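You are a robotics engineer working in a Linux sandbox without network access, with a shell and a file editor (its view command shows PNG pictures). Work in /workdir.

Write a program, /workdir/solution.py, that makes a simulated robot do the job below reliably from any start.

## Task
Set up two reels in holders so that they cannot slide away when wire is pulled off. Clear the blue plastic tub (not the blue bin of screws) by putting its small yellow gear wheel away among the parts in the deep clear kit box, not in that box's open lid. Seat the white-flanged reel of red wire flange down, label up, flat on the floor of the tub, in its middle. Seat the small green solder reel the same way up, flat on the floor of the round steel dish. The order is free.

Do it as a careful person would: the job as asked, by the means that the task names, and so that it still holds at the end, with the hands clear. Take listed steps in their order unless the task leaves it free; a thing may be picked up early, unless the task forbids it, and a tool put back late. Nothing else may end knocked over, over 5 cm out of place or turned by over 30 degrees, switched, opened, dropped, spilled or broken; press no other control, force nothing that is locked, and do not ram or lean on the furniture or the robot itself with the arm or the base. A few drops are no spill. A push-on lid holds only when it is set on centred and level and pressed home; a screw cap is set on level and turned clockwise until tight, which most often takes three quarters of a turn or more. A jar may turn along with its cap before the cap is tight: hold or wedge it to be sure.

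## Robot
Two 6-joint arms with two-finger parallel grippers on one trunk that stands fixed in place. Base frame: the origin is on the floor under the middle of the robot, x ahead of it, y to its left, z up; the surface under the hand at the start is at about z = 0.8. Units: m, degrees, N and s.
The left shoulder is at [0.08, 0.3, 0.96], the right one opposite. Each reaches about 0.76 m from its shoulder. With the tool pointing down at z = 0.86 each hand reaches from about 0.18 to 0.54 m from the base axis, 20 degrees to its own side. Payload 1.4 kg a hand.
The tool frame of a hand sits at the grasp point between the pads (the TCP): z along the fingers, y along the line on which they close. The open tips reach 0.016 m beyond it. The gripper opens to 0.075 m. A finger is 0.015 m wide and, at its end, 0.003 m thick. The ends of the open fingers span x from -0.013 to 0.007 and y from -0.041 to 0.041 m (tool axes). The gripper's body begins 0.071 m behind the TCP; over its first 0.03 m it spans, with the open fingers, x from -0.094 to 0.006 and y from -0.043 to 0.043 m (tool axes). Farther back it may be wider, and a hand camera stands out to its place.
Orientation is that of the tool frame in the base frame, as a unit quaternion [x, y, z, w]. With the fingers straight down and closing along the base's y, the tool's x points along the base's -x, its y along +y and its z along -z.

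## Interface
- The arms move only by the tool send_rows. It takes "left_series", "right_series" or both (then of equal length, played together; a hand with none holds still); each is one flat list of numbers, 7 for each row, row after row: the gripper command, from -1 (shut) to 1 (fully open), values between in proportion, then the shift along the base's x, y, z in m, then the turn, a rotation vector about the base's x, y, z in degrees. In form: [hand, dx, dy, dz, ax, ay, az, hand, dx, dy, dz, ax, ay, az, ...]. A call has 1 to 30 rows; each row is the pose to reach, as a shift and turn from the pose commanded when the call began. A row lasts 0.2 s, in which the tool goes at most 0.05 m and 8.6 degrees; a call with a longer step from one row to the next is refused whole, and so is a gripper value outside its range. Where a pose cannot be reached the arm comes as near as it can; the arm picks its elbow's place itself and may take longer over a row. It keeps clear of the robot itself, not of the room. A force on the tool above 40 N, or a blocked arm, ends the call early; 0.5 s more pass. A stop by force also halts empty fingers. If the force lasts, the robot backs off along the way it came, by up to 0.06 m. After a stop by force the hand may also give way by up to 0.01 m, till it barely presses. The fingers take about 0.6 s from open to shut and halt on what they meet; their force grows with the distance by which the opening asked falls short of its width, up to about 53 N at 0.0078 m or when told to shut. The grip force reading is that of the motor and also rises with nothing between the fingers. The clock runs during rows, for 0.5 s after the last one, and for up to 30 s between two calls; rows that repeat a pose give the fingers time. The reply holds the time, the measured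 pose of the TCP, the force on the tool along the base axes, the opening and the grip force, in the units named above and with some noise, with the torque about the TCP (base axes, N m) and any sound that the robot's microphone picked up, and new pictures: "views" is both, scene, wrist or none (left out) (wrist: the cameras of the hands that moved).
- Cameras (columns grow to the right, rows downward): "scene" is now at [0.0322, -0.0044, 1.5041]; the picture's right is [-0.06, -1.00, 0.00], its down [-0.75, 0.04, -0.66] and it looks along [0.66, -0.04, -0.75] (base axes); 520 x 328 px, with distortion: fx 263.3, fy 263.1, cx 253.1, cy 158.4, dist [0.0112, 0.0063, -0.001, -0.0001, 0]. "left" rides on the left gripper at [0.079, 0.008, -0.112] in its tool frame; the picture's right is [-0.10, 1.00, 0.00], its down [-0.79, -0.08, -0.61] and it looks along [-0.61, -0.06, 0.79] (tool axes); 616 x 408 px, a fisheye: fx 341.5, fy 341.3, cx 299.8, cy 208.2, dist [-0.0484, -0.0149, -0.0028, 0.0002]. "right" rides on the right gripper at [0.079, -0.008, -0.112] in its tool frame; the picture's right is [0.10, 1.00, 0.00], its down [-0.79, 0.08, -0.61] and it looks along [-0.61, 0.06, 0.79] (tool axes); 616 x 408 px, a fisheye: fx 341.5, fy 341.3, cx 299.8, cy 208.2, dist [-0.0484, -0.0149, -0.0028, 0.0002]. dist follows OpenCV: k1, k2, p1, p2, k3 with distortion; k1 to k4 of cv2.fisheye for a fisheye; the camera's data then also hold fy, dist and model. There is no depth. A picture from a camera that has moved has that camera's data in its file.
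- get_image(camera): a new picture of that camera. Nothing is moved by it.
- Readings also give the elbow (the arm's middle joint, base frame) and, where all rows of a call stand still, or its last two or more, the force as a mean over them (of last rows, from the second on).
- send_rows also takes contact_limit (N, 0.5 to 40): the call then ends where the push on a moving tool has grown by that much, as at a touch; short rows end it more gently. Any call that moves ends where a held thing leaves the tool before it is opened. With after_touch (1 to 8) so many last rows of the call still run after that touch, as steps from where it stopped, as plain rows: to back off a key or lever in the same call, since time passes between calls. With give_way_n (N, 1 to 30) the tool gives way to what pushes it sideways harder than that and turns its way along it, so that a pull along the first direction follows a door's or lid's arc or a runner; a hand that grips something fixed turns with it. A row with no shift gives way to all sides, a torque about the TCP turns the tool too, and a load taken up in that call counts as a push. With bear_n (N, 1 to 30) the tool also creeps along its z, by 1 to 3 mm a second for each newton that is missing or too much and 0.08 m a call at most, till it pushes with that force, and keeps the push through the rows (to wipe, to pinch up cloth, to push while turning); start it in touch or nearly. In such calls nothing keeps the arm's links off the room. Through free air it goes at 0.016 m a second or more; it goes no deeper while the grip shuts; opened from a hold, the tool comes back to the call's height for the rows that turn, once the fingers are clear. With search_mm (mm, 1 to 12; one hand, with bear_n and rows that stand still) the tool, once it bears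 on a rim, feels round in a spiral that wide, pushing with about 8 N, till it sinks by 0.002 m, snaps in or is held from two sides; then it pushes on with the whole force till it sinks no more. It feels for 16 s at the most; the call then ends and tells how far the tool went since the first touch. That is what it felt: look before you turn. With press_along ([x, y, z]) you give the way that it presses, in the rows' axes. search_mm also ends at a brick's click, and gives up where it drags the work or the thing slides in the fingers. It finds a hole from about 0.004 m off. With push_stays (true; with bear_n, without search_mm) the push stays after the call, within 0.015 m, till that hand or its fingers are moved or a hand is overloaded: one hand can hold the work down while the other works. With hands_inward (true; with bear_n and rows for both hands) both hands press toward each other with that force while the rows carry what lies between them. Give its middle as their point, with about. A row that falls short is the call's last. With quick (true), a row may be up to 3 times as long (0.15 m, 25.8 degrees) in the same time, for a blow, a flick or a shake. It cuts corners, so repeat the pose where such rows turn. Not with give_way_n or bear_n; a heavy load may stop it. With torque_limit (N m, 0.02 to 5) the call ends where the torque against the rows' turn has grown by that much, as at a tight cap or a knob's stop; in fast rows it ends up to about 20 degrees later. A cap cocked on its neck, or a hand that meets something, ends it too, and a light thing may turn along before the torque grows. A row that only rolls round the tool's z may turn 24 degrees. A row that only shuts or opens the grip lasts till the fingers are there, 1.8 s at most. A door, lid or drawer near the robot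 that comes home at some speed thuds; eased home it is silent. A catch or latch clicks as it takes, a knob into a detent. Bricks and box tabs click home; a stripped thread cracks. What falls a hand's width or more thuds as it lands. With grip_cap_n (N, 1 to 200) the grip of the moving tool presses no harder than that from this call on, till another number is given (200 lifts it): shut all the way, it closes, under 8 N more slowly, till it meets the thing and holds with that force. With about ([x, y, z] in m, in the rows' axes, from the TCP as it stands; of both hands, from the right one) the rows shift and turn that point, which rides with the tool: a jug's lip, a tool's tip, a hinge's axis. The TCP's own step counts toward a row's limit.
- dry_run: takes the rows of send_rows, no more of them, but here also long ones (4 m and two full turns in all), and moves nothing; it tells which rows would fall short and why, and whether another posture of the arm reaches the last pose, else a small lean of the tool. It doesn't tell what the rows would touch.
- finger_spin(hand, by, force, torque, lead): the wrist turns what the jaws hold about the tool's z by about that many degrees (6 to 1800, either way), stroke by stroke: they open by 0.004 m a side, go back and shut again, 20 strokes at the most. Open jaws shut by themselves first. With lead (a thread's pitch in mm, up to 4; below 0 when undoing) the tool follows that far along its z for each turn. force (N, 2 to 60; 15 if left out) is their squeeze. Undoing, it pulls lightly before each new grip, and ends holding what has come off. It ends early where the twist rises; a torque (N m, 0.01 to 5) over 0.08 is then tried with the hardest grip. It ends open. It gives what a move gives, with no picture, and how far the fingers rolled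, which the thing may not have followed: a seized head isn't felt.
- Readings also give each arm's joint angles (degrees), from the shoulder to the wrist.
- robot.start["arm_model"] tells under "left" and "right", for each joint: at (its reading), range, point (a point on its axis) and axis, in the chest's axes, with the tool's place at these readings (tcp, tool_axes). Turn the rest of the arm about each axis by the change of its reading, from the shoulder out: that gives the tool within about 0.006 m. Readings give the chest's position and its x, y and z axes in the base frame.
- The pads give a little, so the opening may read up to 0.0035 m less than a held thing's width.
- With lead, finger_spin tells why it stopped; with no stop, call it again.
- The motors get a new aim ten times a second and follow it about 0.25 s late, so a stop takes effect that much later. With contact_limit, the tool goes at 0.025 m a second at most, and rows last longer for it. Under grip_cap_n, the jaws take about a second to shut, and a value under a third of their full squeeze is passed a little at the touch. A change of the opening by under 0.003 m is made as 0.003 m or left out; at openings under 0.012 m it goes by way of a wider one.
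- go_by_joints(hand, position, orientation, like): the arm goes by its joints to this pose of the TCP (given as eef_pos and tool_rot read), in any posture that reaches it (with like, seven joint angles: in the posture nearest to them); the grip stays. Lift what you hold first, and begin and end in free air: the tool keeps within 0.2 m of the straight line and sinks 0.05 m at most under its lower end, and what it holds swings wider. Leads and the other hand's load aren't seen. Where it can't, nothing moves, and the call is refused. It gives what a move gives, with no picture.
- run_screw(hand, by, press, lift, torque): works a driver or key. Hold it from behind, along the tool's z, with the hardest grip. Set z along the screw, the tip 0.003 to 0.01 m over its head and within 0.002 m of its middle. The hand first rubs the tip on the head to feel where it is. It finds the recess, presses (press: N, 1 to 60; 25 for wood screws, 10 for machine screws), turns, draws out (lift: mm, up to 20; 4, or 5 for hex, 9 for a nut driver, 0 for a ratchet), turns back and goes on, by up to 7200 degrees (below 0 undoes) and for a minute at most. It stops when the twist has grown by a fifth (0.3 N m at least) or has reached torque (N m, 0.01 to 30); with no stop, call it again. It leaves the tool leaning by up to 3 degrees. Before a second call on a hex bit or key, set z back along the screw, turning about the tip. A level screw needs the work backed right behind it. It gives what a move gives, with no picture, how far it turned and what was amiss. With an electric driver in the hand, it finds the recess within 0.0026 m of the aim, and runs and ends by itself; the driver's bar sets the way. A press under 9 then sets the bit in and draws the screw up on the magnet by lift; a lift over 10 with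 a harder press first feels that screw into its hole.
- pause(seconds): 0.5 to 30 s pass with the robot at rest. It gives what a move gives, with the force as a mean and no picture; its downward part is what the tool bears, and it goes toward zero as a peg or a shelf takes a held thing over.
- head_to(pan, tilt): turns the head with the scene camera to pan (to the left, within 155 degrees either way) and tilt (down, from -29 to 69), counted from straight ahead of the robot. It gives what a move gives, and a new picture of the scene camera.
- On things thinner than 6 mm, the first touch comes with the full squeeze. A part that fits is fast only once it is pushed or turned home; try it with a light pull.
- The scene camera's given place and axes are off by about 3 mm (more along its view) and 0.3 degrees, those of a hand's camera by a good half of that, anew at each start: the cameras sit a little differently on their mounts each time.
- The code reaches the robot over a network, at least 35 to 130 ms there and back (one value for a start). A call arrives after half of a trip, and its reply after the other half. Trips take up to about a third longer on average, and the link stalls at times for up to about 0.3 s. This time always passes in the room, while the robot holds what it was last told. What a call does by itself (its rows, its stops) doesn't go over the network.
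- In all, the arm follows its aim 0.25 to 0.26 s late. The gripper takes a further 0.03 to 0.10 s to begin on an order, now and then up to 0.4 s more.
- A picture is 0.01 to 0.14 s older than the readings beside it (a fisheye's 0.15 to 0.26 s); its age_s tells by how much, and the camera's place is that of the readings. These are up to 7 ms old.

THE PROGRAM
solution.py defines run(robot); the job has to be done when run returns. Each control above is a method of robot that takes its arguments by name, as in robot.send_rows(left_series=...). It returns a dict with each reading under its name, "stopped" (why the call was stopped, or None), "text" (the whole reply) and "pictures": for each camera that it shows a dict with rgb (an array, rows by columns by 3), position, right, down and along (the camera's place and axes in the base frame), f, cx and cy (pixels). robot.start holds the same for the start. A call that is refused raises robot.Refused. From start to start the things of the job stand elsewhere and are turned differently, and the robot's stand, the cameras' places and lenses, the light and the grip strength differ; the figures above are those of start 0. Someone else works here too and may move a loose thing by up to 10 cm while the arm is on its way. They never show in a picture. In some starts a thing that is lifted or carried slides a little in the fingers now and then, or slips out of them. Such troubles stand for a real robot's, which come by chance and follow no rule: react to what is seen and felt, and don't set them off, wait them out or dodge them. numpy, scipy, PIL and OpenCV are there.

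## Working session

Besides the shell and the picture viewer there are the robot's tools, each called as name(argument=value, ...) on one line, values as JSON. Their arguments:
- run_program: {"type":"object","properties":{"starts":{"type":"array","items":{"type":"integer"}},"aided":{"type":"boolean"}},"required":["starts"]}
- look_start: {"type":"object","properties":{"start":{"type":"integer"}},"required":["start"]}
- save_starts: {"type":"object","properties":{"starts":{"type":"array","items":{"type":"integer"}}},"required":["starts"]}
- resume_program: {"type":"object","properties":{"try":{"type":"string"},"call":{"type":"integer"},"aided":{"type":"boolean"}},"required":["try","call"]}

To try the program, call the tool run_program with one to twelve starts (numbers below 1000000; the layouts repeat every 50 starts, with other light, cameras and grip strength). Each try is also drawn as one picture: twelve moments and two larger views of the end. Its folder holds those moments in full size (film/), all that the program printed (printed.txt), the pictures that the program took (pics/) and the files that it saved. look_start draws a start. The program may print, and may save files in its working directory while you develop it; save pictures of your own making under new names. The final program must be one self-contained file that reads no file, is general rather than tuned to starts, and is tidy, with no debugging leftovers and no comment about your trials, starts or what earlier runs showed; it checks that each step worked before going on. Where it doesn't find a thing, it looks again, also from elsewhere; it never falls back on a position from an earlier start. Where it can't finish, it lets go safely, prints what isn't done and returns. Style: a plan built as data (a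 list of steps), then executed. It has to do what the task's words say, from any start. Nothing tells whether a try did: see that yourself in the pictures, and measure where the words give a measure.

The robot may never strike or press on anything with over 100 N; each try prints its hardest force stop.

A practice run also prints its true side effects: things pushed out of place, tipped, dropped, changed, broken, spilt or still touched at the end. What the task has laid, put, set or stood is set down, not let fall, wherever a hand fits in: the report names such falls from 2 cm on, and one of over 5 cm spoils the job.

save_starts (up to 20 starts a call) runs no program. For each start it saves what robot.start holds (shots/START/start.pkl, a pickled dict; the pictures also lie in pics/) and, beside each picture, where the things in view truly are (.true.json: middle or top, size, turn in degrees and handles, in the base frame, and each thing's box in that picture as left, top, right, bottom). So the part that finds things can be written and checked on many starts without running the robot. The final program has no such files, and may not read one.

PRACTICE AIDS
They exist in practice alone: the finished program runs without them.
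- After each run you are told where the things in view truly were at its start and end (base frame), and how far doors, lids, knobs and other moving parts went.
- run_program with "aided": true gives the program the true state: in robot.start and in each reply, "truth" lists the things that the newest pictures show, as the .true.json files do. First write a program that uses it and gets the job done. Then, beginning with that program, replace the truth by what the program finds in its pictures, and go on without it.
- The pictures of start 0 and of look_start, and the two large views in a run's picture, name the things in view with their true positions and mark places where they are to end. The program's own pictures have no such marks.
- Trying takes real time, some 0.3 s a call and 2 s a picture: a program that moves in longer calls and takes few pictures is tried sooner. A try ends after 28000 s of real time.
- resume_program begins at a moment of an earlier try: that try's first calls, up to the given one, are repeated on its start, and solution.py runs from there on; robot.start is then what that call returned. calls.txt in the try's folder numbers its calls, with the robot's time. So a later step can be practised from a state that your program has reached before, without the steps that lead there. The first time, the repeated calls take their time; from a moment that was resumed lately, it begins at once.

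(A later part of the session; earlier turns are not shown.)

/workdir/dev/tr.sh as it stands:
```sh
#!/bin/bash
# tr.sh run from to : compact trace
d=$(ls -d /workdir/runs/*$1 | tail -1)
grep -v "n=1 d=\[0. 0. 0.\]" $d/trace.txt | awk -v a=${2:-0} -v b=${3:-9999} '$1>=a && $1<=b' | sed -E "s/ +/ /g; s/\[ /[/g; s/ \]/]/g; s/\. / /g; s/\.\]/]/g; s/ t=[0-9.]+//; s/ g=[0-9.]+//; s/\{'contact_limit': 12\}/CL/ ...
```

run_program(starts=[9,1,2,3], aided=true)

```text
start 9: the program ran to its end; ended at 221 s after 222 calls; force stops 0; side effects: none; picture: runs/011_start9/film.png
truly, at the start (base frame, m): gear wheel middle [0.53, -0.03, 0.809], turned -180.0 degrees; deep kit box middle [0.764, -0.035, 0.827], turned 157.0 degrees; wire reel middle [0.499, -0.2, 0.822], turned -162.0 degrees; plastic cell tub middle [0.53, -0.03, 0.818], turned -180.0 degrees; solder reel middle [0.541, 0.233, 0.813], turned 139.0 degrees; dish top [0.454, 0.111, 0.814], turned -4.0 degrees; marker pen middle [0.38, -0.36, 0.809], turned -100.0 degrees; output button middle [0.571, -0.329, 0.829], slid to -0.0 (shut 0.0, open 0.003); supply power button middle [0.59, -0.296, 0.829], slid to -0.0 (shut 0.0, open 0.003); steel parts dish middle [0.454, 0.111, 0.815], turned -4.0 degrees; bench power supply middle [0.611, -0.37, 0.864], turned -120.0 degrees; masking tape middle [0.45, -0.52, 0.812], turned -180.0 degrees; cross screwdriver middle [0.608, 0.435, 0.815], turned -87.0 degrees; hex key middle [0.657, 0.505, 0.802], turned -100.0 degrees; wire offcut middle [0.501, -0.642, 0.802], turned -150.0 degrees; deep kit box catch middle [0.651, -0.034, 0.854], turned to 90.0 degrees (shut 0.0, open 90.0)
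truly, at the end (base frame, m): gear wheel middle [0.727, -0.045, 0.843], turned -172.0 degrees; deep kit box middle [0.763, -0.033, 0.827], turned 156.0 degrees; wire reel middle [0.529, -0.027, 0.826], turned -144.0 degrees; plastic cell tub middle [0.529, -0.024, 0.818], turned 180.0 degrees; solder reel middle [0.455, 0.11, 0.827], turned 126.0 degrees; dish top [0.454, 0.111, 0.814], turned -4.0 degrees; marker pen middle [0.38, -0.36, 0.809], turned -100.0 degrees; masking tape middle [0.45, -0.52, 0.812], turned -180.0 degrees; voltage knob middle [0.533, -0.377, 0.884], turned to 0.0 degrees (shut 0.0, open 270.0); wire offcut middle [0.432, -0.665, 0.802], turned -80.0 degrees; output button middle [0.571, -0.329, 0.829], slid to -0.0 (shut 0.0, open 0.003); bench power supply middle [0.611, -0.37, 0.864], turned -120.0 degrees; cross screwdriver middle [0.608, 0.435, 0.815], turned -87.0 degrees; supply power button middle [0.59, -0.296, 0.829], slid to -0.0 (shut 0.0, open 0.003); steel parts dish middle [0.454, 0.111, 0.815], turned -4.0 degrees; hex key middle [0.657, 0.505, 0.802], turned -100.0 degrees
truly, parts that move: output button slides from 0 (shut) to 3 (open) mm: -0 at the start, -0 to -0 on the way, -0 at the end; supply power button slides from 0 (shut) to 3 (open) mm: -0 at the start, -0 to -0 on the way, -0 at the end; deep kit box catch turns from 0 (shut) to 90 (open) degrees: 90 at the start, 90 to 90 on the way, 90 at the end; voltage knob turns from 0 (shut) to 270 (open) degrees: 0 at the start, 0 to 0 on the way, 0 at the end; deep kit box catch turns from 0 (shut) to 90 (open) degrees: 90 at the start, 90 to 90 on the way, 90 at the end; deep kit box catch turns from 0 (shut) to 90 (open) degrees: 90 at the start, 90 to 90 on the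 way, 90 at the end; thumb stick turns from -25 (shut) to 25 (open) degrees: -0 at the start, -0 to -0 on the way, -0 at the end; servo horn turns from -90 (shut) to 90 (open) degrees: -0 at the start, -0 to -0 on the way, -0 at the end
222 all done

start 1: the program ran to its end; ended at 322 s after 289 calls; force stops 0; side effects: none; picture: runs/011_start1/film.png
truly, at the start (base frame, m): gear wheel middle [0.48, -0.08, 0.809], turned -180.0 degrees; deep kit box middle [0.714, -0.085, 0.827], turned 157.0 degrees; wire reel middle [0.379, -0.276, 0.822], turned 101.0 degrees; plastic cell tub middle [0.48, -0.08, 0.818], turned -180.0 degrees; solder reel middle [0.307, 0.19, 0.813], turned 93.0 degrees; dish top [0.425, 0.069, 0.814], turned 73.0 degrees; marker pen middle [0.33, -0.41, 0.809], turned -100.0 degrees; voltage knob middle [0.483, -0.427, 0.884], turned to 0.0 degrees (shut 0.0, open 270.0); output button middle [0.521, -0.379, 0.829], slid to -0.0 (shut 0.0, open 0.003); supply power button middle [0.54, -0.346, 0.829], slid to -0.0 (shut 0.0, open 0.003); cross screwdriver middle [0.558, 0.385, 0.815], turned -87.0 degrees; bench power supply middle [0.561, -0.42, 0.864], turned -120.0 degrees; steel parts dish middle [0.425, 0.069, 0.815], turned 73.0 degrees; hex key middle [0.607, 0.455, 0.802], turned -100.0 degrees; masking tape middle [0.4, -0.57, 0.812], turned -180.0 degrees; deep kit box catch middle [0.601, -0.084, 0.854], turned to 90.0 degrees (shut 0.0, open 90.0)
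truly, at the end (base frame, m): gear wheel middle [0.682, -0.096, 0.843], turned 172.0 degrees; deep kit box middle [0.714, -0.085, 0.827], turned 157.0 degrees; wire reel middle [0.477, -0.075, 0.826], turned 128.0 degrees; plastic cell tub middle [0.48, -0.074, 0.818], turned 180.0 degrees; solder reel middle [0.426, 0.067, 0.827], turned 94.0 degrees; dish top [0.425, 0.069, 0.814], turned 73.0 degrees; marker pen middle [0.33, -0.41, 0.809], turned -100.0 degrees; voltage knob middle [0.483, -0.427, 0.884], turned to 0.0 degrees (shut 0.0, open 270.0); masking tape middle [0.4, -0.57, 0.812], turned -180.0 degrees; output button middle [0.521, -0.379, 0.829], slid to -0.0 (shut 0.0, open 0.003); bench power supply middle [0.561, -0.42, 0.864], turned -120.0 degrees; supply power button middle [0.54, -0.346, 0.829], slid to -0.0 (shut 0.0, open 0.003); cross screwdriver middle [0.558, 0.385, 0.815], turned -87.0 degrees; wire offcut middle [0.382, -0.715, 0.802], turned -80.0 degrees; hex key middle [0.607, 0.455, 0.802], turned -100.0 degrees; steel parts dish middle [0.425, 0.069, 0.815], turned 73.0 degrees
truly, parts that move: voltage knob turns from 0 (shut) to 270 (open) degrees: 0 at the start, 0 to 0 on the way, 0 at the end; output button slides from 0 (shut) to 3 (open) mm: -0 at the start, -0 to -0 on the way, -0 at the end; supply power button slides from 0 (shut) to 3 (open) mm: -0 at the start, -0 to -0 on the way, -0 at the end; deep kit box catch turns from 0 (shut) to 90 (open) degrees: 90 at the start, 90 to 90 on the way, 90 at the end; deep kit box catch turns from 0 (shut) to 90 (open) degrees: 90 at the start, 90 to 90 on the way, 90 at the end; deep kit box catch turns from 0 (shut) to 90 (open) degrees: 90 at the start, 90 to 90 on the way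, 90 at the end; thumb stick turns from -25 (shut) to 25 (open) degrees: -0 at the start, -0 to -0 on the way, -0 at the end; servo horn turns from -90 (shut) to 90 (open) degrees: -0 at the start, -0 to -0 on the way, -0 at the end
77 wire reel in the tub, try 1: the wire reel doesn't show in the right hand's camera
147 wire reel in the tub, try 2: the wire reel didn't come to rest in its place
221 wire reel in the tub, try 3: the wire reel keeps moving
289 not done: wire reel in the tub (the wire reel keeps moving)

start 2: the program ran to its end; ended at 256 s after 219 calls; force stops 0; side effects: none; picture: runs/011_start2/film.png
truly, at the start (base frame, m): gear wheel middle [0.53, -0.08, 0.809], turned -180.0 degrees; deep kit box middle [0.764, -0.085, 0.827], turned 157.0 degrees; wire reel middle [0.369, -0.198, 0.822], turned -63.0 degrees; plastic cell tub middle [0.53, -0.08, 0.818], turned -180.0 degrees; solder reel middle [0.439, 0.279, 0.813], turned -74.0 degrees; dish top [0.509, 0.078, 0.814], turned 131.0 degrees; marker pen middle [0.38, -0.41, 0.809], turned -100.0 degrees; voltage knob middle [0.533, -0.427, 0.884], turned to 0.0 degrees (shut 0.0, open 270.0); output button middle [0.571, -0.379, 0.829], slid to -0.0 (shut 0.0, open 0.003); supply power button middle [0.59, -0.346, 0.829], slid to -0.0 (shut 0.0, open 0.003); cross screwdriver middle [0.608, 0.385, 0.815], turned -87.0 degrees; bench power supply middle [0.611, -0.42, 0.864], turned -120.0 degrees; steel parts dish middle [0.509, 0.078, 0.815], turned 131.0 degrees; masking tape middle [0.45, -0.57, 0.812], turned -180.0 degrees; hex key middle [0.657, 0.455, 0.802], turned -100.0 degrees; deep kit box catch middle [0.651, -0.084, 0.854], turned to 90.0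 degrees (shut 0.0, open 90.0)
truly, at the end (base frame, m): gear wheel middle [0.729, -0.096, 0.843], turned -171.0 degrees; deep kit box middle [0.764, -0.085, 0.827], turned 157.0 degrees; wire reel middle [0.53, -0.074, 0.826], turned -46.0 degrees; plastic cell tub middle [0.531, -0.073, 0.818], turned 179.0 degrees; solder reel middle [0.51, 0.076, 0.827], turned -102.0 degrees; dish top [0.509, 0.078, 0.814], turned 131.0 degrees; marker pen middle [0.38, -0.41, 0.809], turned -100.0 degrees; voltage knob middle [0.533, -0.427, 0.884], turned to 0.0 degrees (shut 0.0, open 270.0); masking tape middle [0.45, -0.57, 0.812], turned -180.0 degrees; output button middle [0.571, -0.379, 0.829], slid to -0.0 (shut 0.0, open 0.003); supply power button middle [0.59, -0.346, 0.829], slid to -0.0 (shut 0.0, open 0.003); bench power supply middle [0.611, -0.42, 0.864], turned -120.0 degrees; wire offcut middle [0.432, -0.715, 0.802], turned -80.0 degrees; cross screwdriver middle [0.608, 0.385, 0.815], turned -87.0 degrees; hex key middle [0.657, 0.455, 0.802], turned -100.0 degrees
truly, parts that move: voltage knob turns from 0 (shut) to 270 (open) degrees: 0 at the start, 0 to 0 on the way, 0 at the end; output button slides from 0 (shut) to 3 (open) mm: -0 at the start, -0 to -0 on the way, -0 at the end; supply power button slides from 0 (shut) to 3 (open) mm: -0 at the start, -0 to -0 on the way, -0 at the end; deep kit box catch turns from 0 (shut) to 90 (open) degrees: 90 at the start, 90 to 90 on the way, 90 at the end; deep kit box catch turns from 0 (shut) to 90 (open) degrees: 90 at the start, 90 to 90 on the way, 90 at the end; deep kit box catch turns from 0 (shut) to 90 (open) degrees: 90 at the start, 90 to 90 on the way, 90 at the end; thumb stick turns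 from -25 (shut) to 25 (open) degrees: -0 at the start, -0 to -0 on the way, -0 at the end; servo horn turns from -90 (shut) to 90 (open) degrees: -0 at the start, -0 to -0 on the way, -0 at the end
136 wire reel in the tub, try 1: the wire reel didn't come to rest in its place
146 wire reel in the tub, try 2: the wire reel doesn't show in the right hand's camera
153 wire reel in the tub, try 3: the wire reel doesn't show in the right hand's camera
219 not done: wire reel in the tub (the wire reel doesn't show in the right hand's camera)

start 3: the program ran to its end; ended at 391 s after 355 calls; force stops 0; side effects: none; picture: runs/011_start3/film.png
truly, at the start (base frame, m): gear wheel middle [0.48, -0.08, 0.809], turned -180.0 degrees; deep kit box middle [0.714, -0.085, 0.827], turned 157.0 degrees; wire reel middle [0.418, -0.215, 0.822], turned -146.0 degrees; plastic cell tub middle [0.48, -0.08, 0.818], turned -180.0 degrees; solder reel middle [0.375, 0.151, 0.813], turned -32.0 degrees; dish top [0.504, 0.11, 0.814], turned 80.0 degrees; marker pen middle [0.33, -0.41, 0.809], turned -100.0 degrees; voltage knob middle [0.483, -0.427, 0.884], turned to 0.0 degrees (shut 0.0, open 270.0); output button middle [0.521, -0.379, 0.829], slid to -0.0 (shut 0.0, open 0.003); supply power button middle [0.54, -0.346, 0.829], slid to -0.0 (shut 0.0, open 0.003); cross screwdriver middle [0.558, 0.385, 0.815], turned -87.0 degrees; bench power supply middle [0.561, -0.42, 0.864], turned -120.0 degrees; steel parts dish middle [0.504, 0.11, 0.815], turned 80.0 degrees; hex key middle [0.607, 0.455, 0.802], turned -100.0 degrees; masking tape middle [0.4, -0.57, 0.812], turned -180.0 degrees; deep kit box catch middle [0.601, -0.084, 0.854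], turned to 90.0 degrees (shut 0.0, open 90.0)
truly, at the end (base frame, m): gear wheel middle [0.678, -0.095, 0.843], turned -175.0 degrees; deep kit box middle [0.714, -0.085, 0.827], turned 157.0 degrees; wire reel middle [0.474, -0.082, 0.826], turned -126.0 degrees; plastic cell tub middle [0.478, -0.08, 0.818], turned 179.0 degrees; solder reel middle [0.501, 0.112, 0.827], turned -15.0 degrees; dish top [0.504, 0.11, 0.814], turned 80.0 degrees; marker pen middle [0.33, -0.41, 0.809], turned -100.0 degrees; voltage knob middle [0.483, -0.427, 0.884], turned to 0.0 degrees (shut 0.0, open 270.0); masking tape middle [0.4, -0.57, 0.812], turned -180.0 degrees; output button middle [0.521, -0.379, 0.829], slid to -0.0 (shut 0.0, open 0.003); bench power supply middle [0.561, -0.42, 0.864], turned -120.0 degrees; supply power button middle [0.54, -0.346, 0.829], slid to -0.0 (shut 0.0, open 0.003); cross screwdriver middle [0.558, 0.385, 0.815], turned -87.0 degrees; wire offcut middle [0.382, -0.715, 0.802], turned -80.0 degrees; wire offcut middle [0.451, -0.692, 0.802], turned -150.0 degrees; hex key middle [0.607, 0.455, 0.802], turned -100.0 degrees
truly, parts that move: voltage knob turns from 0 (shut) to 270 (open) degrees: 0 at the start, 0 to 0 on the way, 0 at the end; output button slides from 0 (shut) to 3 (open) mm: -0 at the start, -0 to -0 on the way, -0 at the end; supply power button slides from 0 (shut) to 3 (open) mm: -0 at the start, -0 to -0 on the way, -0 at the end; deep kit box catch turns from 0 (shut) to 90 (open) degrees: 90 at the start, 90 to 90 on the way, 90 at the end; servo horn turns from -90 (shut) to 90 (open) degrees: -0 at the start, -0 to -0 on the way, -0 at the end; deep kit box catch turns from 0 (shut) to 90 (open) degrees: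 90 at the start, 90 to 90 on the way, 90 at the end; deep kit box catch turns from 0 (shut) to 90 (open) degrees: 90 at the start, 90 to 90 on the way, 90 at the end; thumb stick turns from -25 (shut) to 25 (open) degrees: -0 at the start, -0 to -0 on the way, -0 at the end
137 wire reel in the tub, try 1: the wire reel didn't come to rest in its place
218 wire reel in the tub, try 2: the wire reel didn't come to rest in its place
263 wire reel in the tub, try 3: the wire reel doesn't show in the right hand's camera
355 not done: wire reel in the tub (the wire reel doesn't show in the right hand's camera)
```

```bash
cd /workdir && cat > dev/ev.sh <<'E'
#!/bin/bash
# ev.sh run from to : events only
W=400 /workdir/dev/tr.sh $1 $2 $3 | grep -v "^ *[0-9]* [lr] n=" | sed -E 's/ skew=\[[^]]*\]//; s/ tit=\[[^]]*\]//; s/power supply [^;]*; //' | cut -c1-${WW:-170}
E
chmod +x dev/ev.sh; dev/ev.sh 011_start1 70 80; dev/ev.sh 011_start1 143 222 | grep -v "held\|best_"; echo; dev/ev.sh 011_start2 132 153;  echo; dev/ev.sh 011_start3 133 139;dev/ev.sh 011_start3 215 218; dev/ev.sh 011_start3 250 263
```

```text
 70 see kit box s=0.75 at=[714 -89.7 797.2] moved=[1.2 -2.2 1.2] lean=2.4
 70 see gear wheel s=0.71 at=[683.1 -99.5 835.6] moved=[10.4 3.2 -6.7] lean=1.9
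 74 SURVEY kit box [733.7 -84.9 797.2] 0.70; tub [494 -74 800.4] 0.89; dish [439 69 800] 0.77; wire reel [391 -276.4 800] 0.85; solder reel [319.5 192.5 800] 0.68; gear w
 74 == approach
 74 best_grasp left cost=5.6 head=-60 tilt=55 roll=0
 74 best_grasp right cost=1.4 head=-1 tilt=15 roll=-0
 77 !! wire reel in the tub, try 1: the wire reel doesn't show in the right hand's camera
 79 SURVEY kit box [732.6 -85 797.2] 0.69; tub [494.1 -73.6 800.4] 0.89; dish [439 69 800] 0.77; wire reel [391.1 -276.3 800] 0.85; solder reel [319.4 192.4 800] 0.69; ge
 79 == approach
 79 best_grasp left cost=5.6 head=-60 tilt=55 roll=0
 79 best_grasp right cost=1.4 head=-1 tilt=15 roll=-0
145 == check
147 see tub s=0.93 at=[478.2 -77.2 800.8] moved=[-0.1 -0.6 -0.6]
147 see wire reel s=0.91 at=[476 -77.5 803.5] moved=[-1.3 -0.9 1.4] lean=1.2
147 !! wire reel in the tub, try 2: the wire reel didn't come to rest in its place
153 SURVEY kit box [733.2 -84.5 797.2] 0.70; tub [491.7 -73.6 800.8] 0.82; dish [439 69 800] 0.77; solder reel [319.1 192.5 800] 0.68; gear wheel [698.8 -94.5 835.2] 0.84
153 == approach
156 see tub s=0.96 at=[478.1 -77 800.2] moved=[-13.6 -3.4 -0.6]
156 see wire reel s=0.94 at=[496.7 -64.4 793.5] moved=[7.6 5.7 -4.9] lean=14.4
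162 see tub s=0.98 at=[477.4 -73.4 800.6] moved=[-0.7 3.6 0.4]
162 see wire reel s=0.90 at=[476.2 -77.3 802.3] moved=[-18.5 -31.5 4.6] lean=0.8
167 see tub s=0.94 at=[477.5 -77.2 801.2] moved=[0.2 -3.7 0.6]
167 see wire reel s=0.77 at=[475.7 -77.6 803.1] moved=[-0.7 3.5 0.3] lean=0.7
167 == straddle
174 see tub s=0.94 at=[478.1 -76.1 799.9] moved=[0.6 1.1 -1.3]
174 see wire reel s=0.94 at=[475.6 -76.2 803.2] moved=[-0.7 0.2 1.4] lean=1.3
174 == approach
182 see tub s=0.99 at=[477.2 -74.2 799] moved=[-0.9 1.9 -0.9]
182 see wire reel s=1.00 at=[475.8 -77.1 801.5] moved=[-17.2 -14.8 4.3] lean=0.8
187 see tub s=0.94 at=[477.5 -76.7 801.1] moved=[0.3 -2.5 2.1]
187 see wire reel s=0.94 at=[476 -77 802.7] moved=[-0.1 2.6 -0.9] lean=0.5
187 == straddle
194 see tub s=0.92 at=[478 -76.3 799.8] moved=[0.5 0.5 -1.3]
194 see wire reel s=0.93 at=[475.6 -76.4 802.8] moved=[-0.8 0.2 1.3] lean=1.2
194 == approach
203 see tub s=0.89 at=[476.5 -74.5 799.6] moved=[-1.5 1.8 -0.2]
203 see wire reel s=0.80 at=[489.7 -72.4 798.3] moved=[-3.4 -10 1] lean=14.3
208 see tub s=0.90 at=[477.9 -73.9 799.2] moved=[1.4 0.6 -0.4]
208 see wire reel s=0.69 at=[489 -81.8 797.1] moved=[-3.5 6.7 1.4] lean=14.6
213 see tub s=0.93 at=[479.4 -76.1 800.2] moved=[1.5 -2.2 1.1]
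213 see wire reel s=0.90 at=[486.7 -69.1 797] moved=[-0.2 -0 -0.5] lean=8.9
213 == straddle
219 see tub s=0.94 at=[479.5 -76.9 799.4] moved=[0.2 -0.8 -0.8]
219 see wire reel s=0.96 at=[477.4 -78.1 802.6] moved=[-9.5 -8.2 6.5] lean=0.9
221 !! wire reel in the tub, try 3: the wire reel keeps moving

134 == check
136 see tub s=0.94 at=[526.9 -72.7 804.8] moved=[-0.2 -1.1 0.2]
136 see wire reel s=0.93 at=[527.5 -71.7 806.8] moved=[-1.4 -1.4 0.5] lean=1.0
136 !! wire reel in the tub, try 1: the wire reel didn't come to rest in its place
143 SURVEY kit box [758.4 -86.3 808.2] 0.68; tub [529.5 -73.4 804.8] 0.83; dish [513 77 800] 0.75; solder reel [442 278.4 800] 0.64; gear wheel [720 -94.7 846.2] 0.84; wi
143 == approach
143 best_grasp left cost=814.7 head=-68 tilt=55 roll=-0
143 best_grasp right cost=1.3 head=-38 tilt=20 roll=0
146 !! wire reel in the tub, try 2: the wire reel doesn't show in the right hand's camera
150 SURVEY kit box [758.7 -86.5 808.2] 0.69; tub [529.6 -73.3 804.8] 0.82; dish [513 77 800] 0.75; solder reel [441.7 278.3 800] 0.63; gear wheel [719.2 -94.7 846.2] 0.84
150 == approach
150 best_grasp left cost=820.8 head=-68 tilt=55 roll=0
150 best_grasp right cost=1.3 head=-38 tilt=20 roll=0
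153 !! wire reel in the tub, try 3: the wire reel doesn't show in the right hand's camera

135 == check
137 see tub s=0.87 at=[477.7 -84.7 799.1] moved=[-0.6 0.3 -0.8]
137 see wire reel s=0.91 at=[478.1 -85.9 801.2] moved=[-0.8 -0.3 0.9] lean=0.8
137 !! wire reel in the tub, try 1: the wire reel didn't come to rest in its place
216 == check
218 see tub s=0.94 at=[475.7 -84.5 798.7] moved=[-0.2 -0.2 -0.8]
218 see wire reel s=0.92 at=[473.6 -84.9 801.2] moved=[-1.6 -0.8 1.3] lean=1.3
218 !! wire reel in the tub, try 2: the wire reel didn't come to rest in its place
258 see tub s=0.92 at=[476.5 -82 796.5] moved=[1 2.1 -1.7]
258 see wire reel s=0.79 at=[494.5 -80.7 791.5] moved=[0.4 -10.5 -1.9] lean=15.2
258 best_grasp right cost=5.4 head=20 tilt=10 roll=-76
263 see tub s=0.99 at=[477.9 -86.7 798.6] moved=[1.4 -4.7 2.1]
263 !! wire reel in the tub, try 3: the wire reel doesn't show in the right hand's camera
```

```bash
cd /workdir && C=120,0,480,300 python3 dev/v.py 011_start1 3 1.2 77 147 156 && cp tmp/m.png tmp/a.png && C=120,0,480,300 python3 dev/v.py 011_start2 3 1.2 136 146 153 && python3 -c "
import cv2,numpy as np
cv2.imwrite('tmp/m.png',np.vstack([cv2.imread('tmp/a.png'),cv2.imread('tmp/m.png')]))"; grep "SURVEY" runs/011_start[123]/trace.txt | sed -E 's/.*SURVEY.*(wire reel[^;]*).*/\1/' | cut -c1-60
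```

```text
wire reel [ 390.9 -276.3  800. ] 0.86
wire reel [ 391.  -276.4  800. ] 0.85
wire reel [ 391.1 -276.3  800. ] 0.85
wire reel [502.7 -66.7 799. ] 0.43
runs/011_start1/trace.txt:230 SURVEY power supply [ 573.3 -4
wire reel [488.3 -71.5 802.6] 0.50
wire reel [ 370.6 -197.   800. ] 0.77
wire reel [ 370.4 -196.9  800. ] 0.77
wire reel [ 374.1 -466.3  800. ] 0.53
wire reel [ 375.5 -466.8  800. ] 0.55
wire reel [ 375.5 -466.8  800. ] 0.56
wire reel [ 375.5 -466.8  800. ] 0.51
wire reel [ 415.3 -211.2  800. ] 0.80
wire reel [ 415.4 -211.2  800. ] 0.81
wire reel [496.2 -72.9 796.4] 0.42
wire reel [488.7 -73.9 796.3] 0.41
runs/011_start3/trace.txt:270 SURVEY power supply [ 556.4 -4
runs/011_start3/trace.txt:355 SURVEY power supply [ 556.5 -4
```

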